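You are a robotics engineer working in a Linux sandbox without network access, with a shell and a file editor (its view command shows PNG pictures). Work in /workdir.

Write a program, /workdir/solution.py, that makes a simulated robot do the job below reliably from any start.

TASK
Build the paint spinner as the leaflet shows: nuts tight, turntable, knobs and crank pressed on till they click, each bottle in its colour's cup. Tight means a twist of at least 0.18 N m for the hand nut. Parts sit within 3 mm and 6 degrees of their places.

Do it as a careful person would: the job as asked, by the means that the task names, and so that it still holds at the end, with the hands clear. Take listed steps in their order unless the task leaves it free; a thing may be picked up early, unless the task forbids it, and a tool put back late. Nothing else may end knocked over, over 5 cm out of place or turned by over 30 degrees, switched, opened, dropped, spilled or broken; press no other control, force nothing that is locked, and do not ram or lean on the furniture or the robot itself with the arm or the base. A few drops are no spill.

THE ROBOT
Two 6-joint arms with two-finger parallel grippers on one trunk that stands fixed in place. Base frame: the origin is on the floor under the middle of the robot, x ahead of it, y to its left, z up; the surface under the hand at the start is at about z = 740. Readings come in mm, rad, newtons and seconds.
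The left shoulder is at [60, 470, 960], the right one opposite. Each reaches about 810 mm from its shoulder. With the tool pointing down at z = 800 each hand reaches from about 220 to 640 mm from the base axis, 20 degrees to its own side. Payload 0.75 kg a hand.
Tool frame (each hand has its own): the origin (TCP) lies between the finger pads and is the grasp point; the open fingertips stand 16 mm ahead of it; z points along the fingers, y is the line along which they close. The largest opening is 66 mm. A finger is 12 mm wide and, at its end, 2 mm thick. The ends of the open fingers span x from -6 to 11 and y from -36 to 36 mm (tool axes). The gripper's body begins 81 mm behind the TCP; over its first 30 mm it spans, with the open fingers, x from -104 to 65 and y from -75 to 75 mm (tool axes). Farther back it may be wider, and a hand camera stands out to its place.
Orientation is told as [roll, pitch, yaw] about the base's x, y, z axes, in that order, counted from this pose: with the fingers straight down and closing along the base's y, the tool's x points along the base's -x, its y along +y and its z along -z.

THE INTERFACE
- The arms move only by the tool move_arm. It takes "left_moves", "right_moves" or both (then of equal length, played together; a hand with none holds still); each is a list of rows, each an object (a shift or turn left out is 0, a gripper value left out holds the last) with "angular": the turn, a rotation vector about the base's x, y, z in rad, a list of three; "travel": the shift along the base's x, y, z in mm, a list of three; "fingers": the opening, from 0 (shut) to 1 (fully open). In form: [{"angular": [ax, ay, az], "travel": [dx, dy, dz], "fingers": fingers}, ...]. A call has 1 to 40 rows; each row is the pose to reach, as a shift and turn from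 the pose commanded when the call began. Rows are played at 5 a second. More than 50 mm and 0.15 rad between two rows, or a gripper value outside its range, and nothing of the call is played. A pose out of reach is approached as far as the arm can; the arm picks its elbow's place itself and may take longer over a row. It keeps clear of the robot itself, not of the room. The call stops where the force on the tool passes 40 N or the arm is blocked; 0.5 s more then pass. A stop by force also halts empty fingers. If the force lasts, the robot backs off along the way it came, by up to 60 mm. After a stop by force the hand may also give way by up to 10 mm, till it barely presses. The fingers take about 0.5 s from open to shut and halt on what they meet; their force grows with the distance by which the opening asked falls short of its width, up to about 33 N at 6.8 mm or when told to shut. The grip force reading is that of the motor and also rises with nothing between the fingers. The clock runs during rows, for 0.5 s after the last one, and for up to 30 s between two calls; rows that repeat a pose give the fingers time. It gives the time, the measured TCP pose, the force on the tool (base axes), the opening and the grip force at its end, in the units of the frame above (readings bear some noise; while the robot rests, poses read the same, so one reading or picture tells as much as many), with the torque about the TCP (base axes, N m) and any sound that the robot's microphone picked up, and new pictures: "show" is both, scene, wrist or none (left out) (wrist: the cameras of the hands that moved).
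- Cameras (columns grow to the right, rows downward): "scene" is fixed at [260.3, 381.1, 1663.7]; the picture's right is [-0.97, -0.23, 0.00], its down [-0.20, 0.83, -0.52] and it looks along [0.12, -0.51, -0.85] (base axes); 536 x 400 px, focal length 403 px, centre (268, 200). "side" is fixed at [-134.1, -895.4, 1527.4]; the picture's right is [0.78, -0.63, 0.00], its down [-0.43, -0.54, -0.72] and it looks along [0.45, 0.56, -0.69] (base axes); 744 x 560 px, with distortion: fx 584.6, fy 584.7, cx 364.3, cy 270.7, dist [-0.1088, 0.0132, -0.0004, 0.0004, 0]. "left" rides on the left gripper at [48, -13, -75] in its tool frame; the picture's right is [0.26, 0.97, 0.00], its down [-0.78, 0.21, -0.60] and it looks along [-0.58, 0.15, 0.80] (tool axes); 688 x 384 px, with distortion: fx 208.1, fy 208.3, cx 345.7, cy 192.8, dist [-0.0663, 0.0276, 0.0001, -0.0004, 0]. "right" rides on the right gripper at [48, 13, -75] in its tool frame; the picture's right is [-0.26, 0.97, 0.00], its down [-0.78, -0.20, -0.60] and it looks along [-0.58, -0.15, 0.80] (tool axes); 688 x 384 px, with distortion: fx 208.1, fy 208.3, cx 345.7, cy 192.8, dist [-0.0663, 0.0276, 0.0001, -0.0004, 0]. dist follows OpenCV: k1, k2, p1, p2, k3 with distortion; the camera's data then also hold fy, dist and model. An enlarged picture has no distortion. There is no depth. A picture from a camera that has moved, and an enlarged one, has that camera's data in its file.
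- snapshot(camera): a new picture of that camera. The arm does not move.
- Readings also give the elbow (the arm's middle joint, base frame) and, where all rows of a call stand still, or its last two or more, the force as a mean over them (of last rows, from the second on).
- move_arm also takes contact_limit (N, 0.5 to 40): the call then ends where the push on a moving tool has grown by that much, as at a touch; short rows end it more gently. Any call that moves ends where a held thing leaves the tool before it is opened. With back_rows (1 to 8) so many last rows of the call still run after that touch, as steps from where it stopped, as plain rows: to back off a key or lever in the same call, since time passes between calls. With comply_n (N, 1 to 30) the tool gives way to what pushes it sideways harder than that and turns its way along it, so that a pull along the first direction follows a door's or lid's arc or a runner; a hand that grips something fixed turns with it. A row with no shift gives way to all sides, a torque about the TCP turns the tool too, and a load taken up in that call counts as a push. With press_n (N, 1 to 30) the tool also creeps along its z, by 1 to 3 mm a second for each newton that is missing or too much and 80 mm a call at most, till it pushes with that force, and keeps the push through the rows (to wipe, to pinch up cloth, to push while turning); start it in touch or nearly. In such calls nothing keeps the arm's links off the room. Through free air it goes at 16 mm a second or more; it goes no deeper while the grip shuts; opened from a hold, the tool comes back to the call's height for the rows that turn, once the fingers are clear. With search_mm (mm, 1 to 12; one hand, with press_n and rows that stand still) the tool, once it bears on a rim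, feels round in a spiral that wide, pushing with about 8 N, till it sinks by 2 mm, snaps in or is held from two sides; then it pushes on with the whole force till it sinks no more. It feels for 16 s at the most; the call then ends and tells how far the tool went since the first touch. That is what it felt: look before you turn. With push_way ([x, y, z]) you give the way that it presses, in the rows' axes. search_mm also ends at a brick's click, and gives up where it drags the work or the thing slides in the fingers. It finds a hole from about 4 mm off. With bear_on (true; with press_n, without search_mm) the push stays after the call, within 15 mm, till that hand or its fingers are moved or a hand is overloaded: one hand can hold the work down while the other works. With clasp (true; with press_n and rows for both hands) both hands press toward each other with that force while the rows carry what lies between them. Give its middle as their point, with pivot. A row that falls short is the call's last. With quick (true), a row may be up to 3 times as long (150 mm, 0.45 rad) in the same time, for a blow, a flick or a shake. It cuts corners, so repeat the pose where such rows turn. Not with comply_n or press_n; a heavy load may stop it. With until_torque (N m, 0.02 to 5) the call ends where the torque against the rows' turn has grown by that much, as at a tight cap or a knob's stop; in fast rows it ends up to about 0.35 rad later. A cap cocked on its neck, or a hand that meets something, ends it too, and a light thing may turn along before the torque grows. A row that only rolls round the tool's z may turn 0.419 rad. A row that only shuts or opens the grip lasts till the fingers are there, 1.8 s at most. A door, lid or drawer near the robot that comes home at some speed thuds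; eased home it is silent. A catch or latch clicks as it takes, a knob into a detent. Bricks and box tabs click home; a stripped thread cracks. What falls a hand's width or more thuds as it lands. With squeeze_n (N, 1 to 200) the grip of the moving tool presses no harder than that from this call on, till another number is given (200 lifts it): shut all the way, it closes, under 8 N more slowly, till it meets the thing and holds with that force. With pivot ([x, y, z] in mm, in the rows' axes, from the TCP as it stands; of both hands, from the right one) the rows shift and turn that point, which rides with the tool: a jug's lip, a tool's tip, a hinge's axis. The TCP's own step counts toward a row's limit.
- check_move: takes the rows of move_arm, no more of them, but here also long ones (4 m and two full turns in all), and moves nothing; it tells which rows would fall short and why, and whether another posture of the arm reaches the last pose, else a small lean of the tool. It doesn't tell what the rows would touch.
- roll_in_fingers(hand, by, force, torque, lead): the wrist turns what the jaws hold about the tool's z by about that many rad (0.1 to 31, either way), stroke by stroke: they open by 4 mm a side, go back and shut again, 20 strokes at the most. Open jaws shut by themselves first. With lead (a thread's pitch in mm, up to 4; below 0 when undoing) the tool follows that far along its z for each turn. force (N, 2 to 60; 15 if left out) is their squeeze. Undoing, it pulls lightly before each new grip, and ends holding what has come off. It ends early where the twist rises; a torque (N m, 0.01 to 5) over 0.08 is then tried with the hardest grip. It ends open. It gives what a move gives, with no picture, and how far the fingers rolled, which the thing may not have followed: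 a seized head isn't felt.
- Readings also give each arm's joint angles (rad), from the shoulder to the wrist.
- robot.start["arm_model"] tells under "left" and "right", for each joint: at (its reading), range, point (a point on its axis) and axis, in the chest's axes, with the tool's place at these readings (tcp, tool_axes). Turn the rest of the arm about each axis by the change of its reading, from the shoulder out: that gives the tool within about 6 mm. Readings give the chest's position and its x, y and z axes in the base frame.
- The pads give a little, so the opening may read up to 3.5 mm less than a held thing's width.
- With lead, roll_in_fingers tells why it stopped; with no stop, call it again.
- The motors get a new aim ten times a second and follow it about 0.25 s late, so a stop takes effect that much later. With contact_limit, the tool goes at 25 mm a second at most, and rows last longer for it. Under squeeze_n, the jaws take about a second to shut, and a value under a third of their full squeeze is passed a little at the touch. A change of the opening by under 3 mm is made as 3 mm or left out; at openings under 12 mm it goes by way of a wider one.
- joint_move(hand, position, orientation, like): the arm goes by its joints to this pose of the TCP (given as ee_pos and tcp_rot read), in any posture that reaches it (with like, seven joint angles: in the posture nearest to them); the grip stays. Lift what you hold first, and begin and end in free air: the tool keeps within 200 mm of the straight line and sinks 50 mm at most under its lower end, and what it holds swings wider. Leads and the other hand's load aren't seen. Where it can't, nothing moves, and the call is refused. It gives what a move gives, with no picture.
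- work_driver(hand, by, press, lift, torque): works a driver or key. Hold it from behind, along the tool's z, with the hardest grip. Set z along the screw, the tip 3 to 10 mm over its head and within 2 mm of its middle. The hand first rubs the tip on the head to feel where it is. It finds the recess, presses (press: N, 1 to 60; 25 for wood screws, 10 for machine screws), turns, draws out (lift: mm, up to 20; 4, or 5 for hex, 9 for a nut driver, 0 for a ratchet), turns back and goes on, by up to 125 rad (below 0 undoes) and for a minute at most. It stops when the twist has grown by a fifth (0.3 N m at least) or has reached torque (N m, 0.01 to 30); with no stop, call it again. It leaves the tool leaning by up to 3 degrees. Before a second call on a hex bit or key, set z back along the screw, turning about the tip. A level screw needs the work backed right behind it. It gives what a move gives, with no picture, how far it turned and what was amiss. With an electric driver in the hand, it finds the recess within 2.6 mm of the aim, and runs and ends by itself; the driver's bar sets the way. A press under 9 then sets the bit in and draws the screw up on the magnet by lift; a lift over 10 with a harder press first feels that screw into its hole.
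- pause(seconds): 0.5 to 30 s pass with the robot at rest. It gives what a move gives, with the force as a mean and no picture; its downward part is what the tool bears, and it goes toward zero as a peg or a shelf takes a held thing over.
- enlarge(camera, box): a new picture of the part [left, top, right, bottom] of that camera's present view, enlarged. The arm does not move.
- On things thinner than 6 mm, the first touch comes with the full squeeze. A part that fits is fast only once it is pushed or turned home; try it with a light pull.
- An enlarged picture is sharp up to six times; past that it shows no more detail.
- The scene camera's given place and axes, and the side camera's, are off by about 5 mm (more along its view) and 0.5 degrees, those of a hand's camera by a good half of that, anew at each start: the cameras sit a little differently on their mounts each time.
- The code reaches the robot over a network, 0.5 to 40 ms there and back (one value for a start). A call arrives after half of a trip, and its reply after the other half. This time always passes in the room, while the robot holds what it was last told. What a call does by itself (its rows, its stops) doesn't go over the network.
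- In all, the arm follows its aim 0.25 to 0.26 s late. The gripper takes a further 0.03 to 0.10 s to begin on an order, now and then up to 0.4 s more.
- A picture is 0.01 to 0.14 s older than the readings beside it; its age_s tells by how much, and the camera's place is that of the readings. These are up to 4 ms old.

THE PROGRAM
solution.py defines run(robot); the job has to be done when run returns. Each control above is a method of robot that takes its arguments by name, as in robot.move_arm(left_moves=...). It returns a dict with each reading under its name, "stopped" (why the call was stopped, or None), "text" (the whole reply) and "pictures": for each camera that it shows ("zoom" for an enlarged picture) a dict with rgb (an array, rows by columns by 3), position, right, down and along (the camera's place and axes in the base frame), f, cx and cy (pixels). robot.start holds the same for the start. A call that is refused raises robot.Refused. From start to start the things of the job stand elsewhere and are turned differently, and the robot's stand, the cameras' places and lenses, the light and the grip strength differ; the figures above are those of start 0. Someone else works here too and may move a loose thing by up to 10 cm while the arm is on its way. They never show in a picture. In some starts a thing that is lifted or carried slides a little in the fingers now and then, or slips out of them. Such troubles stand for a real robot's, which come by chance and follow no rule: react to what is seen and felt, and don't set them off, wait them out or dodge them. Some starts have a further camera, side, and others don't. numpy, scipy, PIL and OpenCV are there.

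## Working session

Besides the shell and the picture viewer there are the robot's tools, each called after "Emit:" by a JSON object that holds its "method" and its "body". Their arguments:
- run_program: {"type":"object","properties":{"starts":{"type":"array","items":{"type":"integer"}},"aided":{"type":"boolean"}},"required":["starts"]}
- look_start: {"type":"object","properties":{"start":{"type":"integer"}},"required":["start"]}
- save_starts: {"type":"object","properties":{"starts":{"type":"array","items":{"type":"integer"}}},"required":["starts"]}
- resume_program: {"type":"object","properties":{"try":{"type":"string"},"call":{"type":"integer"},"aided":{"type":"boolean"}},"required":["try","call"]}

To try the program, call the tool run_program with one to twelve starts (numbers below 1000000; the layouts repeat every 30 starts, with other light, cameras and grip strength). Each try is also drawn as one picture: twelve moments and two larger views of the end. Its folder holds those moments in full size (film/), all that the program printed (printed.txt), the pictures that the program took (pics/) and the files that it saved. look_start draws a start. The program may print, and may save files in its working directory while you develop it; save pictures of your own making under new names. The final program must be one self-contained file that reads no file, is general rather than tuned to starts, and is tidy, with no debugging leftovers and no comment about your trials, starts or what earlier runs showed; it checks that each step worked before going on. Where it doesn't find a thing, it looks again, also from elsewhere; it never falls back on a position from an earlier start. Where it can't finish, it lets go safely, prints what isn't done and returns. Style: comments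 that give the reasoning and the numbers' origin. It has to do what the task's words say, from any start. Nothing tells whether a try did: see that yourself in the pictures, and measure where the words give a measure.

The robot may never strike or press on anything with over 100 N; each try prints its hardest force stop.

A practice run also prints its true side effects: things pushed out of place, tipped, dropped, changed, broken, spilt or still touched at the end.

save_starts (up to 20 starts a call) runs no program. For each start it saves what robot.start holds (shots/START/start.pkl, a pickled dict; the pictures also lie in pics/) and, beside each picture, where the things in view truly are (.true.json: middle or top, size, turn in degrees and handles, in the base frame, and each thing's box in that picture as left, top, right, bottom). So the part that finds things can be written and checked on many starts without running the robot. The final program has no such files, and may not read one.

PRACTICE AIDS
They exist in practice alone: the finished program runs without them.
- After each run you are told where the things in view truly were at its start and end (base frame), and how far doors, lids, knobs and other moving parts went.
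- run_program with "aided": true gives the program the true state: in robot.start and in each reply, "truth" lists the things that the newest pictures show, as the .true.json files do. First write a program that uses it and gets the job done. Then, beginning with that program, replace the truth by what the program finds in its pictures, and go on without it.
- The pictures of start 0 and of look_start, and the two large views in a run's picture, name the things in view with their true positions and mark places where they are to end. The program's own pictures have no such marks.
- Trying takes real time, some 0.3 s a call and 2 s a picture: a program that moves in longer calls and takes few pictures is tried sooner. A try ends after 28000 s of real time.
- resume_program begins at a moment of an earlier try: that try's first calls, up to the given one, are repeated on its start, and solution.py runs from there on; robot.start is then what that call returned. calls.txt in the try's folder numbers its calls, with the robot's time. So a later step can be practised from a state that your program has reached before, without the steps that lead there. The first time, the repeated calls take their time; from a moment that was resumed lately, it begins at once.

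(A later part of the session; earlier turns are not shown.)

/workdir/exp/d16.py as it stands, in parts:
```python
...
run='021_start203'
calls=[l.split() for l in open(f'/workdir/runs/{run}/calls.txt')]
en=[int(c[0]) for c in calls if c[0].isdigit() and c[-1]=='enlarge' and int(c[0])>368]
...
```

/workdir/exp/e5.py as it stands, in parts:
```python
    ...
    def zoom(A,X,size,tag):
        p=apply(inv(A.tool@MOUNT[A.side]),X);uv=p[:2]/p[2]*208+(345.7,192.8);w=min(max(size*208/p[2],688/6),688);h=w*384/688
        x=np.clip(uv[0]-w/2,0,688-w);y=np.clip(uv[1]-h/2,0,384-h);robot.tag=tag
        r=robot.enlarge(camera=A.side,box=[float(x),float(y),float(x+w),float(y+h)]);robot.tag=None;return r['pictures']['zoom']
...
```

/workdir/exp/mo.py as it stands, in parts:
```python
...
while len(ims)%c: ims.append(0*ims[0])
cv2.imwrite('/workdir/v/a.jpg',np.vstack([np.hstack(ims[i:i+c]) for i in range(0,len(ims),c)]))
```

Emit:
{"method": "run_program", "body": {"starts": [302,311,316,317,319,320,324,325,326,327,328,329]}}

```text
start 302: the program ran to its end; ended at 2139 s after 1246 calls; force stops 0; side effects: none; picture: runs/025_start302/film.png
truly, at the start (base frame, mm): spinner base middle [476.0, -148.0, 771.0], turned -5.0 degrees; crank gear middle [594.0, -414.0, 776.0], turned -85.0 degrees; double gear middle [474.0, -425.0, 762.0], turned -85.0 degrees; spindle gear middle [338.0, 14.0, 778.0], turned 5.0 degrees; spacer middle [379.0, 24.0, 763.0], turned -85.0 degrees; spacer middle [399.0, -315.0, 757.0], turned -17.0 degrees; gear bridge middle [509.0, -591.0, 762.0], turned 5.0 degrees; splash guard middle [516.0, 216.0, 768.0], turned -86.0 degrees; paper dish middle [309.0, 241.0, 753.0], turned -69.0 degrees; squeeze bottle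 middle [702.0, -467.0, 778.0], turned -160.0 degrees; squeeze bottle middle [758.0, -484.0, 778.0], turned 71.0 degrees; squeeze bottle middle [513.0, -519.0, 783.0], turned -85.0 degrees; hand nut middle [306.0, 106.0, 753.0], turned -147.0 degrees; hand nut middle [417.0, -529.0, 753.0], turned 16.0 degrees; crank middle [336.0, -512.0, 756.0], turned -85.0 degrees; crank grip middle [378.0, -449.0, 754.0], turned 56.0 degrees
truly, at the end (base frame, mm): spinner base middle [475.0, -150.0, 771.0], turned -6.0 degrees; crank gear middle [551.0, -149.0, 779.0], turned -77.0 degrees; double gear middle [491.0, -142.0, 765.0], turned -49.0 degrees; spindle gear middle [432.0, -135.0, 781.0], turned -22.0 degrees; spacer middle [340.0, -125.0, 766.0], turned -73.0 degrees; spacer middle [613.0, -155.0, 766.0], turned -100.0 degrees; gear bridge middle [477.0, -141.0, 789.0], turned -6.0 degrees; splash guard middle [432.0, -136.0, 811.0], turned 169.0 degrees; paper dish middle [432.0, -135.0, 814.0], turned 167.0 degrees; squeeze bottle middle [702.0, -467.0, 778.0], turned -160.0 degrees; squeeze bottle middle [758.0, -484.0, 778.0], turned 71.0 degrees; squeeze bottle middle [510.0, -519.0, 783.0], turned -85.0 degrees; hand nut middle [340.0, -125.0, 796.0], turned -153.0 degrees; hand nut middle [612.0, -155.0, 796.0], turned -72.0 degrees; crank middle [564.0, -150.0, 810.0], turned -6.0 degrees; crank grip middle [377.0, -451.0, 754.0], turned -33.0 degrees
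Stopped: the grip: is out of reach. Not done: grip, blue bottle, yellow bottle, red bottle.

start 311: the program ran to its end; ended at 2313 s after 1449 calls; force stops 0; side effects: none; picture: runs/025_start311/film.png
truly, at the start (base frame, mm): spinner base middle [399.0, -311.0, 771.0], turned 172.0 degrees; crank gear middle [426.0, -584.0, 776.0], turned -104.0 degrees; double gear middle [310.0, -555.0, 762.0], turned -104.0 degrees; spindle gear middle [291.0, -184.0, 756.0], turned -15.0 degrees; spacer middle [461.0, -146.0, 763.0], turned -6.0 degrees; spacer middle [240.0, -478.0, 763.0], turned -150.0 degrees; gear bridge middle [288.0, -723.0, 762.0], turned -14.0 degrees; splash guard middle [651.0, 20.0, 767.0], turned -110.0 degrees; paper dish middle [362.0, 123.0, 753.0], turned 32.0 degrees; squeeze bottle middle [521.0, -708.0, 778.0], turned -150.0 degrees; squeeze bottle middle [429.0, -685.0, 783.0], turned 3.0 degrees; squeeze bottle middle [329.0, -668.0, 783.0], turned -179.0 degrees; hand nut middle [290.0, -44.0, 753.0], turned 66.0 degrees; hand nut middle [201.0, -537.0, 753.0], turned 76.0 degrees; crank middle [193.0, -636.0, 756.0], turned -18.0 degrees; crank grip middle [257.0, -639.0, 760.0], turned 76.0 degrees
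truly, at the end (base frame, mm): spinner base middle [390.0, -328.0, 771.0], turned 164.0 degrees; crank gear middle [315.0, -317.0, 779.0], turned -33.0 degrees; double gear middle [373.0, -333.0, 765.0], turned -38.0 degrees; spindle gear middle [430.0, -350.0, 781.0], turned 15.0 degrees; spacer middle [519.0, -374.0, 766.0], turned 25.0 degrees; spacer middle [256.0, -300.0, 766.0], turned -150.0 degrees; gear bridge middle [387.0, -337.0, 783.0], turned 164.0 degrees; splash guard middle [430.0, -350.0, 811.0], turned -173.0 degrees; paper dish middle [430.0, -349.0, 814.0], turned 33.0 degrees; squeeze bottle middle [361.0, -254.0, 787.0], turned 52.0 degrees; squeeze bottle middle [321.0, -242.0, 787.0], turned 30.0 degrees; squeeze bottle middle [280.0, -231.0, 787.0], turned -135.0 degrees; hand nut middle [519.0, -374.0, 796.0], turned 29.0 degrees; hand nut middle [255.0, -300.0, 796.0], turned 88.0 degrees; crank middle [303.0, -314.0, 810.0], turned 165.0 degrees; crank grip middle [288.0, -310.0, 822.0], turned 148.0 degrees
The paint spinner is built.

start 316: the program ran to its end; ended at 1947 s after 1252 calls; force stops 0; side effects: none; picture: runs/025_start316/film.png
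truly, at the start (base frame, mm): spinner base middle [488.0, -325.0, 771.0], turned -92.0 degrees; crank gear middle [558.0, -573.0, 776.0], turned -92.0 degrees; double gear middle [438.0, -568.0, 762.0], turned -92.0 degrees; spindle gear middle [339.0, -129.0, 778.0], turned -167.0 degrees; spacer middle [397.0, -106.0, 763.0], turned -92.0 degrees; spacer middle [353.0, -575.0, 763.0], turned 151.0 degrees; gear bridge middle [451.0, -736.0, 762.0], turned -2.0 degrees; splash guard middle [584.0, 38.0, 768.0], turned 13.0 degrees; paper dish middle [386.0, 111.0, 753.0], turned 43.0 degrees; squeeze bottle middle [709.0, -689.0, 778.0], turned -152.0 degrees; squeeze bottle middle [699.0, -620.0, 778.0], turned -140.0 degrees; squeeze bottle middle [304.0, -571.0, 783.0], turned 159.0 degrees; hand nut middle [302.0, -3.0, 750.0], turned -78.0 degrees; hand nut middle [398.0, -667.0, 753.0], turned -176.0 degrees; crank middle [287.0, -650.0, 756.0], turned 116.0 degrees; crank grip middle [449.0, -812.0, 748.0], turned -37.0 degrees
truly, at the end (base frame, mm): spinner base middle [489.0, -325.0, 771.0], turned -92.0 degrees; crank gear middle [496.0, -400.0, 779.0], turned -55.0 degrees; double gear middle [499.0, -340.0, 765.0], turned -64.0 degrees; spindle gear middle [501.0, -280.0, 781.0], turned 151.0 degrees; spacer middle [504.0, -188.0, 766.0], turned -140.0 degrees; spacer middle [494.0, -462.0, 766.0], turned -119.0 degrees; gear bridge middle [499.0, -326.0, 789.0], turned -92.0 degrees; splash guard middle [502.0, -280.0, 811.0], turned -110.0 degrees; paper dish middle [500.0, -280.0, 814.0], turned 47.0 degrees; squeeze bottle middle [425.0, -370.0, 787.0], turned -78.0 degrees; squeeze bottle middle [424.0, -412.0, 787.0], turned -94.0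 degrees; squeeze bottle middle [420.0, -454.0, 787.0], turned -87.0 degrees; hand nut middle [505.0, -188.0, 796.0], turned 177.0 degrees; hand nut middle [494.0, -462.0, 796.0], turned -146.0 degrees; crank middle [495.0, -413.0, 810.0], turned -95.0 degrees; crank grip middle [494.0, -428.0, 822.0], turned 9.0 degrees
The paint spinner is built.

start 317: the program ran to its end; ended at 2164 s after 1428 calls; force stops 0; side effects: none; picture: runs/025_start317/film.png
truly, at the start (base frame, mm): spinner base middle [412.0, -336.0, 771.0], turned -3.0 degrees; crank gear middle [467.0, -561.0, 776.0], turned -99.0 degrees; double gear middle [349.0, -541.0, 762.0], turned -99.0 degrees; spindle gear middle [289.0, -94.0, 778.0], turned -104.0 degrees; spacer middle [364.0, -78.0, 763.0], turned -99.0 degrees; spacer middle [282.0, -482.0, 763.0], turned 174.0 degrees; gear bridge middle [342.0, -711.0, 762.0], turned -9.0 degrees; splash guard middle [619.0, 65.0, 768.0], turned 72.0 degrees; paper dish middle [385.0, 86.0, 753.0], turned -99.0 degrees; squeeze bottle middle [565.0, -648.0, 778.0], turned 105.0 degrees; squeeze bottle middle [484.0, -681.0, 783.0], turned 30.0 degrees; squeeze bottle middle [378.0, -625.0, 783.0], turned -80.0 degrees; hand nut middle [276.0, 16.0, 748.0], turned 147.0 degrees; hand nut middle [239.0, -534.0, 753.0], turned 81.0 degrees; crank middle [295.0, -631.0, 756.0], turned 66.0 degrees; crank grip middle [375.0, -771.0, 748.0], turned 56.0 degrees
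truly, at the end (base frame, mm): spinner base middle [411.0, -337.0, 771.0], turned -3.0 degrees; crank gear middle [487.0, -332.0, 779.0], turned -51.0 degrees; double gear middle [427.0, -329.0, 765.0], turned -72.0 degrees; spindle gear middle [367.0, -325.0, 781.0], turned -125.0 degrees; spacer middle [549.0, -335.0, 766.0], turned -11.0 degrees; spacer middle [276.0, -319.0, 766.0], turned -172.0 degrees; gear bridge middle [413.0, -328.0, 789.0], turned -3.0 degrees; splash guard middle [367.0, -325.0, 811.0], turned 105.0 degrees; paper dish middle [367.0, -325.0, 814.0], turned -37.0 degrees; squeeze bottle middle [456.0, -403.0, 787.0], turned 99.0 degrees; squeeze bottle middle [498.0, -405.0, 787.0], turned 25.0 degrees; squeeze bottle middle [540.0, -407.0, 787.0], turned 173.0 degrees; hand nut middle [549.0, -335.0, 796.0], turned -162.0 degrees; hand nut middle [275.0, -320.0, 796.0], turned 98.0 degrees; crank middle [500.0, -332.0, 810.0], turned -1.0 degrees; crank grip middle [515.0, -333.0, 822.0], turned 115.0 degrees
The paint spinner is built.

start 319: the program ran to its end; ended at 2120 s after 1277 calls; force stops 0; side effects: none; picture: runs/025_start319/film.png
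truly, at the start (base frame, mm): spinner base middle [500.0, -85.0, 771.0], turned -79.0 degrees; crank gear middle [624.0, -311.0, 776.0], turned -79.0 degrees; double gear middle [506.0, -333.0, 762.0], turned -79.0 degrees; spindle gear middle [411.0, 125.0, 778.0], turned -78.0 degrees; spacer middle [317.0, 83.0, 763.0], turned 106.0 degrees; spacer middle [398.0, -228.0, 757.0], turned -174.0 degrees; gear bridge middle [556.0, -495.0, 762.0], turned 11.0 degrees; splash guard middle [524.0, 299.0, 768.0], turned -179.0 degrees; paper dish middle [258.0, 276.0, 753.0], turned -26.0 degrees; squeeze bottle middle [803.0, -416.0, 778.0], turned 86.0 degrees; squeeze bottle middle [773.0, -284.0, 778.0], turned -127.0 degrees; squeeze bottle middle [553.0, -423.0, 783.0], turned -79.0 degrees; hand nut middle [374.0, 360.0, 750.0], turned 51.0 degrees; hand nut middle [399.0, -363.0, 753.0], turned 101.0 degrees; crank middle [424.0, -425.0, 756.0], turned 11.0 degrees; crank grip middle [580.0, -569.0, 748.0], turned 66.0 degrees
truly, at the end (base frame, mm): spinner base middle [501.0, -85.0, 771.0], turned -79.0 degrees; crank gear middle [525.0, -156.0, 779.0], turned -56.0 degrees; double gear middle [513.0, -98.0, 765.0], turned -6.0 degrees; spindle gear middle [502.0, -39.0, 781.0], turned -14.0 degrees; spacer middle [486.0, 51.0, 766.0], turned -137.0 degrees; spacer middle [537.0, -218.0, 766.0], turned 143.0 degrees; gear bridge middle [511.0, -84.0, 789.0], turned -79.0 degrees; splash guard middle [503.0, -39.0, 811.0], turned 99.0 degrees; paper dish middle [501.0, -38.0, 814.0], turned 145.0 degrees; squeeze bottle middle [449.0, -143.0, 787.0], turned 171.0 degrees; squeeze bottle middle [457.0, -185.0, 787.0], turned -25.0 degrees; squeeze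 bottle middle [465.0, -226.0, 787.0], turned 5.0 degrees; hand nut middle [485.0, 52.0, 796.0], turned -160.0 degrees; hand nut middle [536.0, -217.0, 796.0], turned 55.0 degrees; crank middle [527.0, -169.0, 810.0], turned -80.0 degrees; crank grip middle [530.0, -184.0, 822.0], turned -148.0 degrees
The paint spinner is built.

start 320: the program ran to its end; ended at 2239 s after 1424 calls; force stops 0; side effects: none; picture: runs/025_start320/film.png
truly, at the start (base frame, mm): spinner base middle [528.0, -96.0, 771.0], turned -77.0 degrees; crank gear middle [654.0, -314.0, 776.0], turned -78.0 degrees; double gear middle [537.0, -339.0, 762.0], turned -78.0 degrees; spindle gear middle [443.0, 117.0, 778.0], turned -78.0 degrees; spacer middle [385.0, 100.0, 763.0], turned -78.0 degrees; spacer middle [444.0, -262.0, 757.0], turned -90.0 degrees; gear bridge middle [590.0, -499.0, 762.0], turned 12.0 degrees; splash guard middle [557.0, 295.0, 768.0], turned 61.0 degrees; paper dish middle [308.0, 338.0, 752.0], turned 174.0 degrees; squeeze bottle middle [771.0, -395.0, 752.0], turned -84.0 degrees; squeeze bottle middle [733.0, -245.0, 778.0], turned -154.0 degrees; squeeze bottle middle [675.0, -538.0, 778.0], turned 30.0 degrees; hand nut middle [424.0, 175.0, 753.0], turned 74.0 degrees; hand nut middle [462.0, -414.0, 753.0], turned -159.0 degrees; crank middle [609.0, -422.0, 756.0], turned 42.0 degrees; crank grip middle [481.0, -473.0, 754.0], turned -54.0 degrees
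truly, at the end (base frame, mm): spinner base middle [527.0, -96.0, 771.0], turned -76.0 degrees; crank gear middle [554.0, -166.0, 779.0], turned -11.0 degrees; double gear middle [540.0, -108.0, 765.0], turned -89.0 degrees; spindle gear middle [526.0, -49.0, 781.0], turned -45.0 degrees; spacer middle [504.0, 40.0, 766.0], turned -44.0 degrees; spacer middle [569.0, -226.0, 766.0], turned -15.0 degrees; gear bridge middle [536.0, -93.0, 789.0], turned -77.0 degrees; splash guard middle [526.0, -51.0, 811.0], turned -32.0 degrees; paper dish middle [526.0, -49.0, 814.0], turned -34.0 degrees; squeeze bottle middle [476.0, -157.0, 787.0], turned 138.0 degrees; squeeze bottle middle [486.0, -198.0, 787.0], turned -65.0 degrees; squeeze bottle middle [497.0, -239.0, 787.0], turned 73.0 degrees; hand nut middle [504.0, 40.0, 796.0], turned 113.0 degrees; hand nut middle [569.0, -226.0, 796.0], turned -173.0 degrees; crank middle [557.0, -178.0, 810.0], turned -75.0 degrees; crank grip middle [561.0, -193.0, 822.0], turned -65.0 degrees
The paint spinner is built.

start 324: the program ran to its end; ended at 2106 s after 1328 calls; force stops 0; side effects: none; picture: runs/025_start324/film.png
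truly, at the start (base frame, mm): spinner base middle [518.0, -319.0, 771.0], turned -91.0 degrees; crank gear middle [556.0, -568.0, 776.0], turned -92.0 degrees; double gear middle [441.0, -539.0, 762.0], turned 82.0 degrees; spindle gear middle [482.0, -101.0, 778.0], turned 52.0 degrees; spacer middle [530.0, -125.0, 763.0], turned -62.0 degrees; spacer middle [362.0, -501.0, 763.0], turned -41.0 degrees; gear bridge middle [449.0, -732.0, 762.0], turned -2.0 degrees; splash guard middle [560.0, 44.0, 768.0], turned -92.0 degrees; paper dish middle [343.0, 145.0, 752.0], turned 174.0 degrees; squeeze bottle middle [654.0, -504.0, 778.0], turned -2.0 degrees; squeeze bottle middle [704.0, -611.0, 778.0], turned 44.0 degrees; squeeze bottle middle [313.0, -676.0, 783.0], turned -16.0 degrees; hand nut middle [348.0, -34.0, 753.0], turned 88.0 degrees; hand nut middle [344.0, -591.0, 753.0], turned 48.0 degrees; crank middle [287.0, -581.0, 756.0], turned -111.0 degrees; crank grip middle [389.0, -659.0, 754.0], turned -123.0 degrees
truly, at the end (base frame, mm): spinner base middle [522.0, -317.0, 771.0], turned -92.0 degrees; crank gear middle [529.0, -392.0, 779.0], turned -82.0 degrees; double gear middle [532.0, -332.0, 765.0], turned 92.0 degrees; spindle gear middle [534.0, -273.0, 781.0], turned 36.0 degrees; spacer middle [537.0, -181.0, 766.0], turned -84.0 degrees; spacer middle [527.0, -455.0, 766.0], turned -27.0 degrees; gear bridge middle [532.0, -318.0, 789.0], turned -92.0 degrees; splash guard middle [534.0, -273.0, 811.0], turned -28.0 degrees; paper dish middle [534.0, -272.0, 814.0], turned 175.0 degrees; squeeze bottle middle [458.0, -363.0, 787.0], turned 24.0 degrees; squeeze bottle middle [457.0, -404.0, 787.0], turned 133.0 degrees; squeeze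 bottle middle [455.0, -447.0, 787.0], turned 118.0 degrees; hand nut middle [537.0, -181.0, 796.0], turned 18.0 degrees; hand nut middle [527.0, -455.0, 796.0], turned 70.0 degrees; crank middle [529.0, -405.0, 810.0], turned -93.0 degrees; crank grip middle [528.0, -420.0, 822.0], turned -36.0 degrees
The paint spinner is built.

start 325: the program ran to its end; ended at 2216 s after 1350 calls; force stops 0; side effects: none; picture: runs/025_start325/film.png
truly, at the start (base frame, mm): spinner base middle [494.0, -207.0, 771.0], turned -90.0 degrees; crank gear middle [577.0, -446.0, 776.0], turned -89.0 degrees; double gear middle [457.0, -448.0, 762.0], turned -89.0 degrees; spindle gear middle [450.0, 11.0, 778.0], turned -87.0 degrees; spacer middle [365.0, -12.0, 763.0], turned 159.0 degrees; spacer middle [384.0, -348.0, 757.0], turned 89.0 degrees; gear bridge middle [468.0, -641.0, 762.0], turned 6.0 degrees; splash guard middle [600.0, 193.0, 768.0], turned 166.0 degrees; paper dish middle [359.0, 236.0, 753.0], turned 96.0 degrees; squeeze bottle middle [696.0, -527.0, 778.0], turned -151.0 degrees; squeeze bottle middle [572.0, -538.0, 783.0], turned 123.0 degrees; squeeze bottle middle [516.0, -537.0, 783.0], turned -108.0 degrees; hand nut middle [307.0, 59.0, 753.0], turned 146.0 degrees; hand nut middle [368.0, -490.0, 753.0], turned -15.0 degrees; crank middle [351.0, -559.0, 756.0], turned 1.0 degrees; crank grip middle [314.0, -517.0, 754.0], turned 144.0 degrees
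truly, at the end (base frame, mm): spinner base middle [493.0, -207.0, 771.0], turned -90.0 degrees; crank gear middle [504.0, -282.0, 779.0], turned -64.0 degrees; double gear middle [503.0, -222.0, 765.0], turned -25.0 degrees; spindle gear middle [503.0, -162.0, 781.0], turned -106.0 degrees; spacer middle [503.0, -70.0, 766.0], turned 142.0 degrees; spacer middle [504.0, -344.0, 766.0], turned 73.0 degrees; gear bridge middle [503.0, -207.0, 789.0], turned -90.0 degrees; splash guard middle [503.0, -163.0, 811.0], turned 147.0 degrees; paper dish middle [502.0, -162.0, 814.0], turned 154.0 degrees; squeeze bottle middle [431.0, -256.0, 787.0], turned -63.0 degrees; squeeze bottle middle [431.0, -298.0, 787.0], turned -148.0 degrees; squeeze bottle middle [431.0, -339.0, 787.0], turned -17.0 degrees; hand nut middle [503.0, -70.0, 796.0], turned 117.0 degrees; hand nut middle [504.0, -344.0, 796.0], turned 14.0 degrees; crank middle [504.0, -295.0, 810.0], turned -91.0 degrees; crank grip middle [503.0, -310.0, 822.0], turned -56.0 degrees
The paint spinner is built.

start 326: the program ran to its end; ended at 1906 s after 1189 calls; force stops 0; side effects: none; picture: runs/025_start326/film.png
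truly, at the start (base frame, mm): spinner base middle [483.0, -263.0, 771.0], turned -174.0 degrees; crank gear middle [614.0, -461.0, 776.0], turned -82.0 degrees; double gear middle [495.0, -477.0, 762.0], turned -82.0 degrees; spindle gear middle [405.0, -29.0, 778.0], turned -139.0 degrees; spacer middle [473.0, -27.0, 763.0], turned 127.0 degrees; spacer middle [468.0, -386.0, 757.0], turned -33.0 degrees; gear bridge middle [538.0, -641.0, 762.0], turned 8.0 degrees; splash guard middle [530.0, 102.0, 768.0], turned 7.0 degrees; paper dish middle [336.0, 216.0, 753.0], turned 71.0 degrees; squeeze bottle middle [747.0, -452.0, 778.0], turned -175.0 degrees; squeeze bottle middle [641.0, -574.0, 783.0], turned 61.0 degrees; squeeze bottle middle [539.0, -569.0, 783.0], turned -82.0 degrees; hand nut middle [326.0, 99.0, 753.0], turned -60.0 degrees; hand nut middle [368.0, -500.0, 753.0], turned -51.0 degrees; crank middle [482.0, -578.0, 756.0], turned 150.0 degrees; crank grip middle [573.0, -573.0, 754.0], turned -79.0 degrees
truly, at the end (base frame, mm): spinner base middle [483.0, -265.0, 771.0], turned -175.0 degrees; crank gear middle [410.0, -281.0, 779.0], turned -51.0 degrees; double gear middle [470.0, -276.0, 765.0], turned -78.0 degrees; spindle gear middle [529.0, -271.0, 781.0], turned 180.0 degrees; spacer middle [348.0, -286.0, 766.0], turned -138.0 degrees; spacer middle [621.0, -263.0, 766.0], turned 88.0 degrees; gear bridge middle [484.0, -274.0, 789.0], turned -175.0 degrees; splash guard middle [528.0, -271.0, 811.0], turned 64.0 degrees; paper dish middle [529.0, -271.0, 814.0], turned 57.0 degrees; squeeze bottle middle [431.0, -206.0, 787.0], turned 132.0 degrees; squeeze bottle middle [389.0, -210.0, 787.0], turned 64.0 degrees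; squeeze bottle middle [347.0, -213.0, 787.0], turned -65.0 degrees; hand nut middle [348.0, -287.0, 796.0], turned 19.0 degrees; hand nut middle [621.0, -263.0, 796.0], turned 164.0 degrees; crank middle [397.0, -282.0, 810.0], turned -175.0 degrees; crank grip middle [382.0, -284.0, 822.0], turned -96.0 degrees
The paint spinner is built.

start 327: the program ran to its end; ended at 2068 s after 1272 calls; force stops 0; side effects: none; picture: runs/025_start327/film.png
truly, at the start (base frame, mm): spinner base middle [440.0, -107.0, 771.0], turned 95.0 degrees; crank gear middle [562.0, -333.0, 776.0], turned -84.0 degrees; double gear middle [443.0, -346.0, 762.0], turned -84.0 degrees; spindle gear middle [277.0, 97.0, 778.0], turned 133.0 degrees; spacer middle [435.0, 62.0, 753.0], turned -127.0 degrees; spacer middle [349.0, -316.0, 763.0], turned -84.0 degrees; gear bridge middle [481.0, -511.0, 762.0], turned 6.0 degrees; splash guard middle [495.0, 290.0, 768.0], turned -147.0 degrees; paper dish middle [277.0, 344.0, 752.0], turned 125.0 degrees; squeeze bottle middle [717.0, -356.0, 778.0], turned -80.0 degrees; squeeze bottle middle [610.0, -407.0, 783.0], turned 37.0 degrees; squeeze bottle middle [410.0, -449.0, 783.0], turned 30.0 degrees; hand nut middle [373.0, 123.0, 753.0], turned 176.0 degrees; hand nut middle [304.0, -356.0, 753.0], turned 13.0 degrees; crank middle [335.0, -475.0, 756.0], turned 22.0 degrees; crank grip middle [527.0, -561.0, 748.0], turned 14.0 degrees
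truly, at the end (base frame, mm): spinner base middle [441.0, -107.0, 771.0], turned 95.0 degrees; crank gear middle [425.0, -34.0, 779.0], turned -62.0 degrees; double gear middle [430.0, -93.0, 765.0], turned -45.0 degrees; spindle gear middle [435.0, -153.0, 781.0], turned 117.0 degrees; spacer middle [420.0, 28.0, 766.0], turned 2.0 degrees; spacer middle [443.0, -245.0, 766.0], turned -43.0 degrees; gear bridge middle [432.0, -108.0, 789.0], turned 95.0 degrees; splash guard middle [436.0, -154.0, 811.0], turned 97.0 degrees; paper dish middle [435.0, -154.0, 814.0], turned -72.0 degrees; squeeze bottle middle [500.0, -54.0, 787.0], turned 109.0 degrees; squeeze bottle middle [496.0, -13.0, 787.0], turned 122.0 degrees; squeeze bottle middle [493.0, 29.0, 787.0], turned -148.0 degrees; hand nut middle [419.0, 28.0, 796.0], turned 129.0 degrees; hand nut middle [443.0, -245.0, 796.0], turned 17.0 degrees; crank middle [424.0, -21.0, 810.0], turned 95.0 degrees; crank grip middle [422.0, -6.0, 822.0], turned 38.0 degrees
The paint spinner is built.

start 328: the program ran to its end; ended at 2104 s after 1268 calls; force stops 0; side effects: none; picture: runs/025_start328/film.png
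truly, at the start (base frame, mm): spinner base middle [486.0, -234.0, 771.0], turned -12.0 degrees; crank gear middle [585.0, -469.0, 776.0], turned -90.0 degrees; double gear middle [465.0, -468.0, 762.0], turned -90.0 degrees; spindle gear middle [512.0, -40.0, 778.0], turned 142.0 degrees; spacer middle [406.0, -72.0, 749.0], turned 8.0 degrees; spacer middle [375.0, -428.0, 763.0], turned -90.0 degrees; gear bridge middle [467.0, -630.0, 762.0], turned 0.0 degrees; splash guard middle [572.0, 101.0, 768.0], turned -151.0 degrees; paper dish middle [349.0, 210.0, 753.0], turned -40.0 degrees; squeeze bottle middle [711.0, -555.0, 778.0], turned -87.0 degrees; squeeze bottle middle [766.0, -474.0, 778.0], turned 163.0 degrees; squeeze bottle middle [494.0, -565.0, 783.0], turned -90.0 degrees; hand nut middle [340.0, 72.0, 753.0], turned 95.0 degrees; hand nut middle [355.0, -477.0, 753.0], turned 90.0 degrees; crank middle [338.0, -558.0, 756.0], turned -171.0 degrees; crank grip middle [449.0, -578.0, 754.0], turned -169.0 degrees
truly, at the end (base frame, mm): spinner base middle [486.0, -234.0, 771.0], turned -13.0 degrees; crank gear middle [561.0, -241.0, 779.0], turned -12.0 degrees; double gear middle [502.0, -228.0, 765.0], turned -81.0 degrees; spindle gear middle [444.0, -214.0, 781.0], turned 79.0 degrees; spacer middle [355.0, -194.0, 766.0], turned 105.0 degrees; spacer middle [622.0, -255.0, 766.0], turned 41.0 degrees; gear bridge middle [488.0, -224.0, 789.0], turned -13.0 degrees; splash guard middle [444.0, -213.0, 811.0], turned 153.0 degrees; paper dish middle [444.0, -214.0, 814.0], turned 2.0 degrees; squeeze bottle middle [519.0, -307.0, 787.0], turned -23.0 degrees; squeeze bottle middle [560.0, -315.0, 787.0], turned -130.0 degrees; squeeze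 bottle middle [600.0, -324.0, 787.0], turned -103.0 degrees; hand nut middle [354.0, -195.0, 796.0], turned -171.0 degrees; hand nut middle [622.0, -254.0, 796.0], turned 173.0 degrees; crank middle [573.0, -243.0, 810.0], turned -11.0 degrees; crank grip middle [588.0, -246.0, 822.0], turned -76.0 degrees
The paint spinner is built.

start 329: the program ran to its end; ended at 1932 s after 1245 calls; force stops 0; side effects: none; picture: runs/025_start329/film.png
truly, at the start (base frame, mm): spinner base middle [490.0, -87.0, 771.0], turned -81.0 degrees; crank gear middle [583.0, -320.0, 776.0], turned -83.0 degrees; double gear middle [464.0, -335.0, 762.0], turned -83.0 degrees; spindle gear middle [405.0, 127.0, 778.0], turned -83.0 degrees; spacer middle [456.0, 123.0, 763.0], turned -28.0 degrees; spacer middle [370.0, -306.0, 763.0], turned -83.0 degrees; gear bridge middle [505.0, -499.0, 762.0], turned 7.0 degrees; splash guard middle [484.0, 285.0, 768.0], turned -83.0 degrees; paper dish middle [321.0, 277.0, 753.0], turned -83.0 degrees; squeeze bottle middle [681.0, -303.0, 778.0], turned -161.0 degrees; squeeze bottle middle [755.0, -374.0, 778.0], turned -39.0 degrees; squeeze bottle middle [506.0, -427.0, 783.0], turned -83.0 degrees; hand nut middle [257.0, 128.0, 753.0], turned -123.0 degrees; hand nut middle [356.0, -358.0, 753.0], turned 97.0 degrees; crank middle [338.0, -421.0, 756.0], turned -20.0 degrees; crank grip middle [420.0, -451.0, 754.0], turned -180.0 degrees
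truly, at the end (base frame, mm): spinner base middle [489.0, -84.0, 771.0], turned -80.0 degrees; crank gear middle [512.0, -156.0, 779.0], turned -55.0 degrees; double gear middle [501.0, -97.0, 765.0], turned -115.0 degrees; spindle gear middle [491.0, -38.0, 781.0], turned -14.0 degrees; spacer middle [475.0, 52.0, 766.0], turned -66.0 degrees; spacer middle [524.0, -217.0, 766.0], turned -103.0 degrees; gear bridge middle [499.0, -82.0, 789.0], turned -80.0 degrees; splash guard middle [492.0, -38.0, 811.0], turned -178.0 degrees; paper dish middle [491.0, -39.0, 814.0], turned 24.0 degrees; squeeze bottle middle [436.0, -142.0, 787.0], turned -105.0 degrees; squeeze bottle middle [444.0, -184.0, 787.0], turned 48.0 degrees; squeeze bottle middle [451.0, -225.0, 787.0], turned -30.0 degrees; hand nut middle [474.0, 52.0, 796.0], turned -7.0 degrees; hand nut middle [524.0, -217.0, 796.0], turned 85.0 degrees; crank middle [515.0, -168.0, 810.0], turned -78.0 degrees; crank grip middle [518.0, -183.0, 822.0], turned -71.0 degrees
The paint spinner is built.
```

View /workdir/runs/025_start302/film.png

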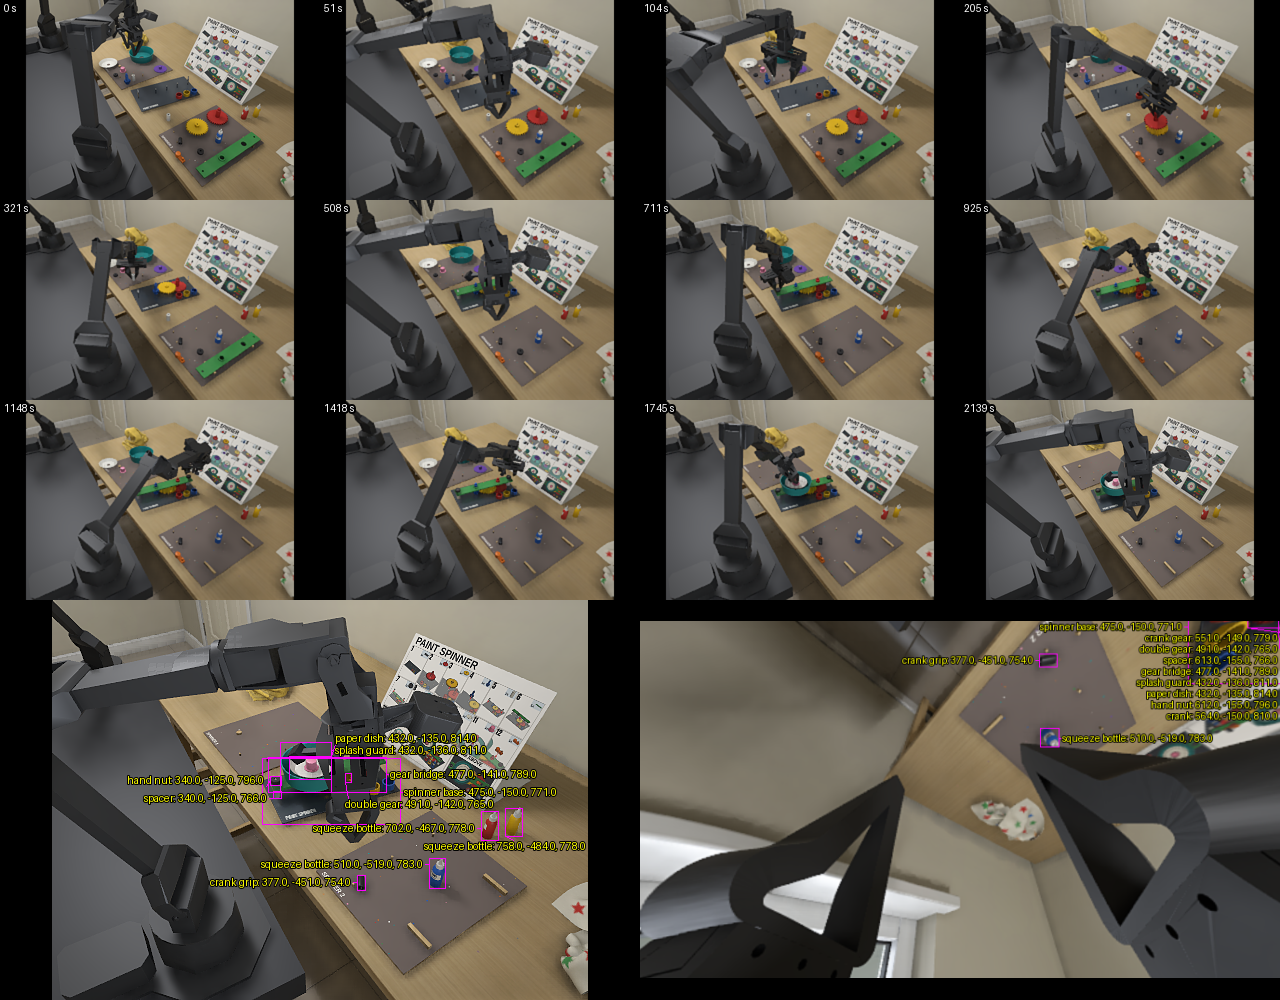

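View /workdir/runs/025_start311/film.png

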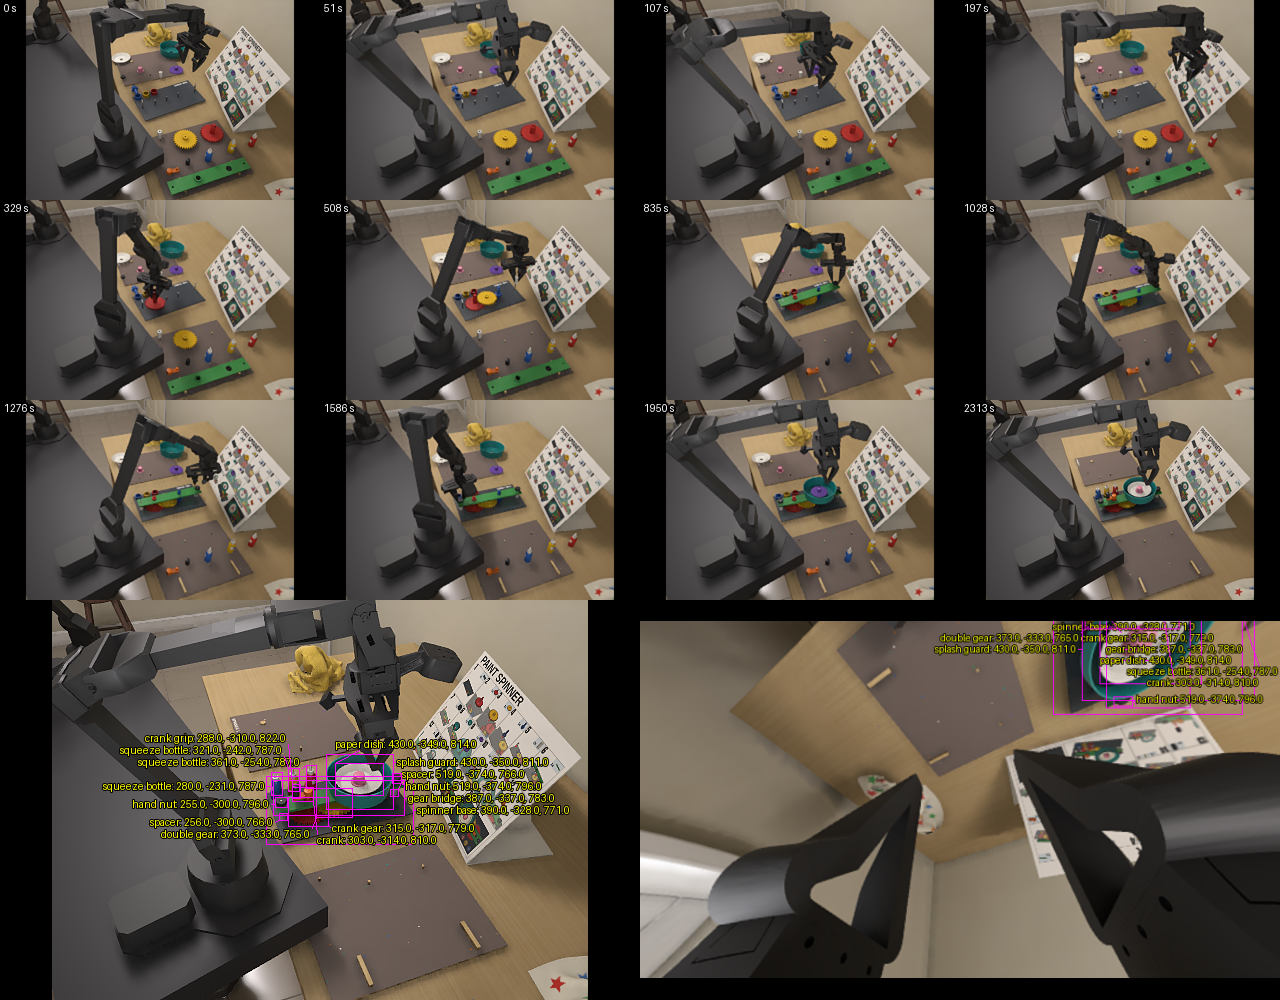

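```bash
cd /workdir; ls runs/025_start302 runs/025_start302/film; ls runs/025_start302/pics | tail -5; tail -150 runs/025_start302/calls.txt | cut -c1-150 | head -100; grep -rl "bridge" runs/024_start98 --include=*.txt --include=*.json | head
```

```text
runs/025_start302:
calls.txt
film
film.png
pics
printed.txt
solution.py

runs/025_start302/film:
00_0s.png
01_51s.png
02_104s.png
03_205s.png
04_321s.png
05_508s.png
06_711s.png
07_925s.png
08_1148s.png
09_1418s.png
10_1745s.png
11_2139s.png
990_zoom.png
996_zoom.json
996_zoom.png
997_zoom.json
997_zoom.png
1097 1764.9 s move_arm
1098 1766.2 s move_arm
1099 1766.2 s enlarge
1100 1767.8 s move_arm
1101 1769.7 s move_arm
1102 1770.6 s move_arm
1103 1772.1 s move_arm
1104 1773.2 s move_arm
1105 1773.2 s enlarge
1106 1775.2 s move_arm
1107 1779.2 s move_arm
1108 1779.2 s enlarge
1109 1779.2 s enlarge
1110 1779.5 s enlarge
1111 1781.4 s move_arm
1112 1782.1 s move_arm
1113 1782.1 s enlarge
1114 1783.0 s move_arm
1115 1784.5 s move_arm
1116 1785.5 s move_arm
1117 1786.8 s move_arm
1118 1787.5 s move_arm
1119 1788.8 s move_arm
1120 1790.3 s move_arm
1121 1791.8 s move_arm
1122 1797.2 s move_arm
1123 1797.2 s enlarge
1124 1798.4 s move_arm
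1125 1799.5 s move_arm
1126 1800.6 s move_arm
1127 1801.7 s move_arm
1128 1802.8 s move_arm
1129 1803.9 s move_arm
1130 1805.0 s move_arm
1131 1806.1 s move_arm
1132 1807.2 s move_arm
1133 1808.3 s move_arm
1134 1810.2 s move_arm
1135 1811.9 s move_arm
1136 1811.9 s enlarge
1137 1813.0 s move_arm
1138 1816.5 s move_arm
1139 1817.2 s move_arm
1140 1817.2 s enlarge
1141 1822.3 s move_arm
1142 1823.2 s move_arm
1143 1823.2 s enlarge
1144 1834.3 s move_arm
1145 1836.4 s move_arm
1146 1839.5 s move_arm
1147 1843.2 s move_arm
1148 1843.2 s enlarge
1149 1846.7 s move_arm
1150 1849.6 s move_arm
1151 1849.6 s enlarge
1152 1854.7 s move_arm
1153 1855.6 s move_arm
1154 1855.6 s enlarge
1155 1866.7 s move_arm
1156 1868.8 s move_arm
1157 1871.8 s move_arm
1158 1875.5 s move_arm
1159 1875.5 s enlarge
1160 1879.1 s move_arm
1161 1882.0 s move_arm
1162 1882.0 s enlarge
1163 1887.1 s move_arm
1164 1888.0 s move_arm
1165 1888.0 s enlarge
1166 1899.5 s move_arm
1167 1901.6 s move_arm
1168 1904.6 s move_arm
1169 1908.3 s move_arm
1170 1908.3 s enlarge
1171 1911.8 s move_arm
1172 1914.7 s move_arm
1173 1914.7 s enlarge
1174 1919.8 s move_arm
1175 1920.7 s move_arm
1176 1920.7 s enlarge
1177 1932.0 s move_arm
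1178 1934.1 s move_arm
1179 1937.2 s move_arm
1180 1940.9 s move_arm
1181 1940.9 s enlarge
1182 1944.6 s move_arm
1183 1947.5 s move_arm
1184 1947.5 s enlarge
1185 1952.8 s move_arm
1186 1953.7 s move_arm
1187 1953.7 s enlarge
1188 1966.3 s move_arm
1189 1968.4 s move_arm
1190 1971.4 s move_arm
1191 1975.1 s move_arm
1192 1975.1 s enlarge
1193 1978.7 s move_arm
1194 1981.6 s move_arm
1195 1981.6 s enlarge
1196 1986.8 s move_arm
runs/024_start98/log.txt
```

```bash
cd /workdir && cat exp/mo.py; ls runs/025_start311/film; cat > exp/mo2.py <<'E'
# montage of enlarge pictures of a tidy run: cols run t0 t1 step
import sys,glob,cv2,numpy as np
cols,run,t0,t1,step=int(sys.argv[1]),sys.argv[2],float(sys.argv[3]),float(sys.argv[4]),int(sys.argv[5])
fs=sorted(glob.glob(f'/workdir/runs/{run}/pics/*zoom.png'),key=lambda f:int(f.split('/')[-1].split('_')[0]))
calls=[l.split() for l in open(f'/workdir/runs/{run}/calls.txt') if 'enlarge' in l]
W=1600//cols;ims=[]
for f,c in [(f,c) for f,c in zip(fs,calls) if t0<=float(c[1])<=t1][::step]:
    im=cv2.imread(f);im=cv2.resize(im,(W,W*im.shape[0]//im.shape[1]),interpolation=cv2.INTER_AREA);im=cv2.resize(im,(W,int(W*384/688)))
    cv2.putText(im,f'{c[0]} {c[1]}',(3,14),0,0.5,(0,255,255),1);ims.append(im)
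while len(ims)%cols: ims.append(0*ims[0])
cv2.imwrite('/workdir/v/a.jpg',np.vstack([np.hstack(ims[k:k+cols]) for k in range(0,len(ims),cols)]));print(len(ims))
E
rm -f v/a.jpg; python3 exp/mo2.py 5 025_start311 590 835 2
```

```text
import cv2,glob,sys,numpy as np
# mo.py cols run:call ... : montage of overlays
c=int(sys.argv[1]);ims=[]
for a in sys.argv[2:]:
    r,n=a.split(':');fs=sorted(glob.glob(f'/workdir/runs/{r[:3]}_start{r[4:]}/o{int(n):04d}_*.jpg'))
    im=cv2.imread(fs[-1]) if fs else np.zeros((384,688,3),np.uint8);im=cv2.resize(im,(516,288),interpolation=cv2.INTER_AREA);cv2.putText(im,a,(3,15),0,0.5,(255,255,255),1);ims.append(im)
while len(ims)%c: ims.append(0*ims[0])
cv2.imwrite('/workdir/v/a.jpg',np.vstack([np.hstack(ims[i:i+c]) for i in range(0,len(ims),c)]))
00_0s.png
01_51s.png
02_107s.png
03_197s.png
04_329s.png
05_508s.png
06_835s.png
07_1028s.png
08_1276s.png
09_1586s.png
10_1950s.png
11_2313s.png
20
```

View /workdir/v/a.jpg

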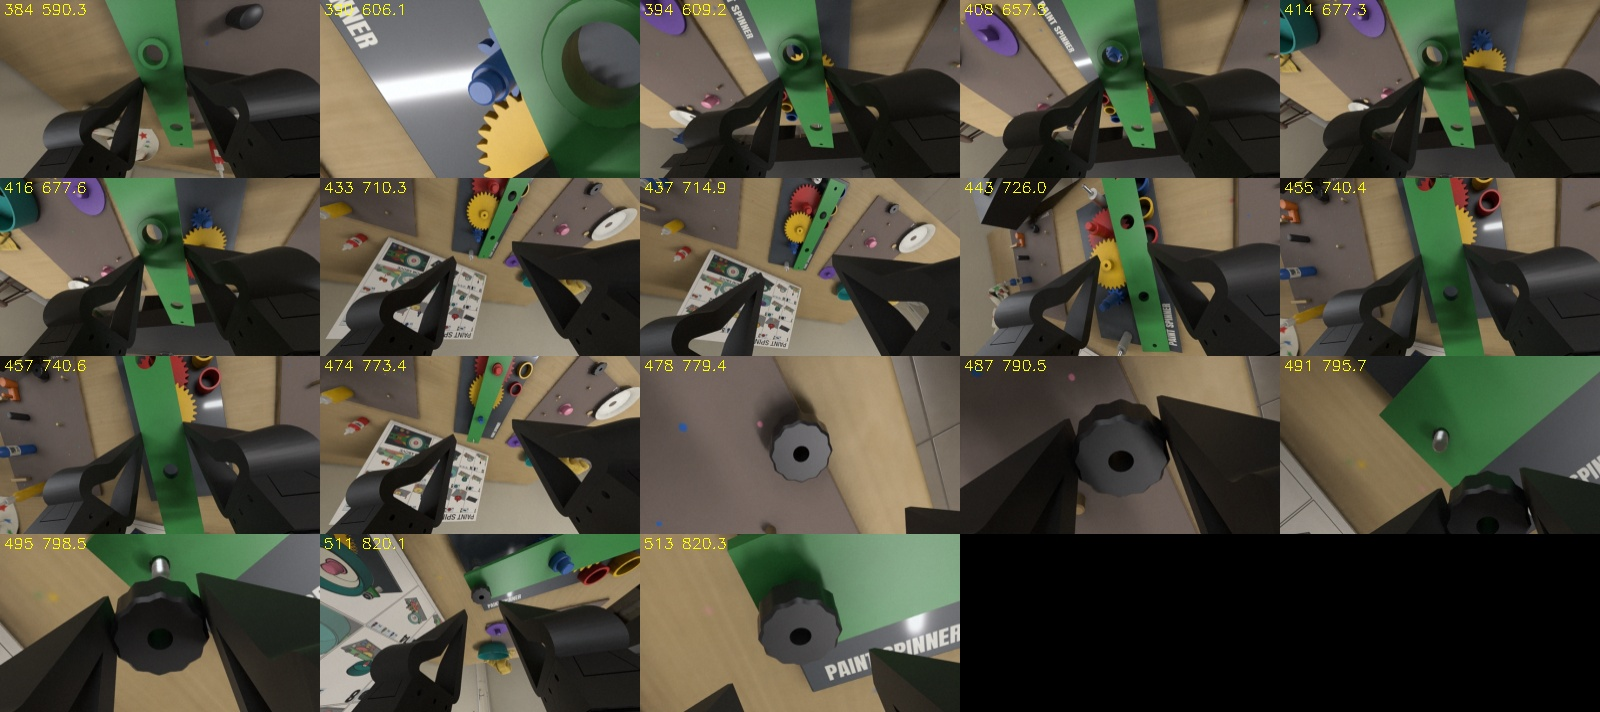

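```bash
cd /workdir && sed -n 372,445p runs/025_start311/calls.txt | tr '\n' ';' ; cat runs/025_start311/printed.txt; rm -f v/a.jpg; python3 exp/mo2.py 4 025_start311 580 716 1
```

```text
372 575.1 s enlarge;373 577.5 s move_arm;374 579.5 s move_arm;375 579.5 s enlarge;376 580.3 s move_arm;377 581.9 s move_arm;378 582.6 s move_arm;379 584.2 s move_arm;380 586.1 s move_arm;381 587.6 s move_arm;382 589.1 s move_arm;383 590.2 s move_arm;384 590.3 s enlarge;385 594.2 s move_arm;386 602.9 s move_arm;387 603.6 s move_arm;388 606.0 s move_arm;389 606.1 s enlarge;390 606.1 s enlarge;391 606.3 s enlarge;392 608.1 s move_arm;393 609.2 s move_arm;394 609.2 s enlarge;395 611.0 s move_arm;396 611.8 s move_arm;397 613.3 s move_arm;398 614.1 s move_arm;399 615.6 s move_arm;400 617.2 s move_arm;401 618.7 s move_arm;402 620.3 s move_arm;403 637.0 s move_arm;404 653.7 s move_arm;405 653.8 s enlarge;406 655.8 s move_arm;407 657.5 s move_arm;408 657.5 s enlarge;409 660.9 s move_arm;410 666.4 s move_arm;411 666.5 s enlarge;412 674.5 s move_arm;413 677.3 s move_arm;414 677.3 s enlarge;415 677.3 s enlarge;416 677.6 s enlarge;417 679.3 s move_arm;418 680.5 s move_arm;419 680.5 s enlarge;420 682.1 s move_arm;421 682.9 s move_arm;422 684.2 s move_arm;423 684.9 s move_arm;424 686.3 s move_arm;425 687.8 s move_arm;426 689.4 s move_arm;427 690.9 s move_arm;428 698.6 s move_arm;429 700.3 s move_arm;430 702.0 s move_arm;431 704.5 s move_arm;432 710.3 s move_arm;433 710.3 s enlarge;434 710.7 s enlarge;435 713.4 s move_arm;436 714.9 s move_arm;437 714.9 s enlarge;438 718.6 s move_arm;439 720.1 s move_arm;440 720.1 s enlarge;441 723.8 s move_arm;442 725.9 s move_arm;443 726.0 s enlarge;444 727.3 s move_arm;445 728.8 s move_arm;The paint spinner is built.
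16
```

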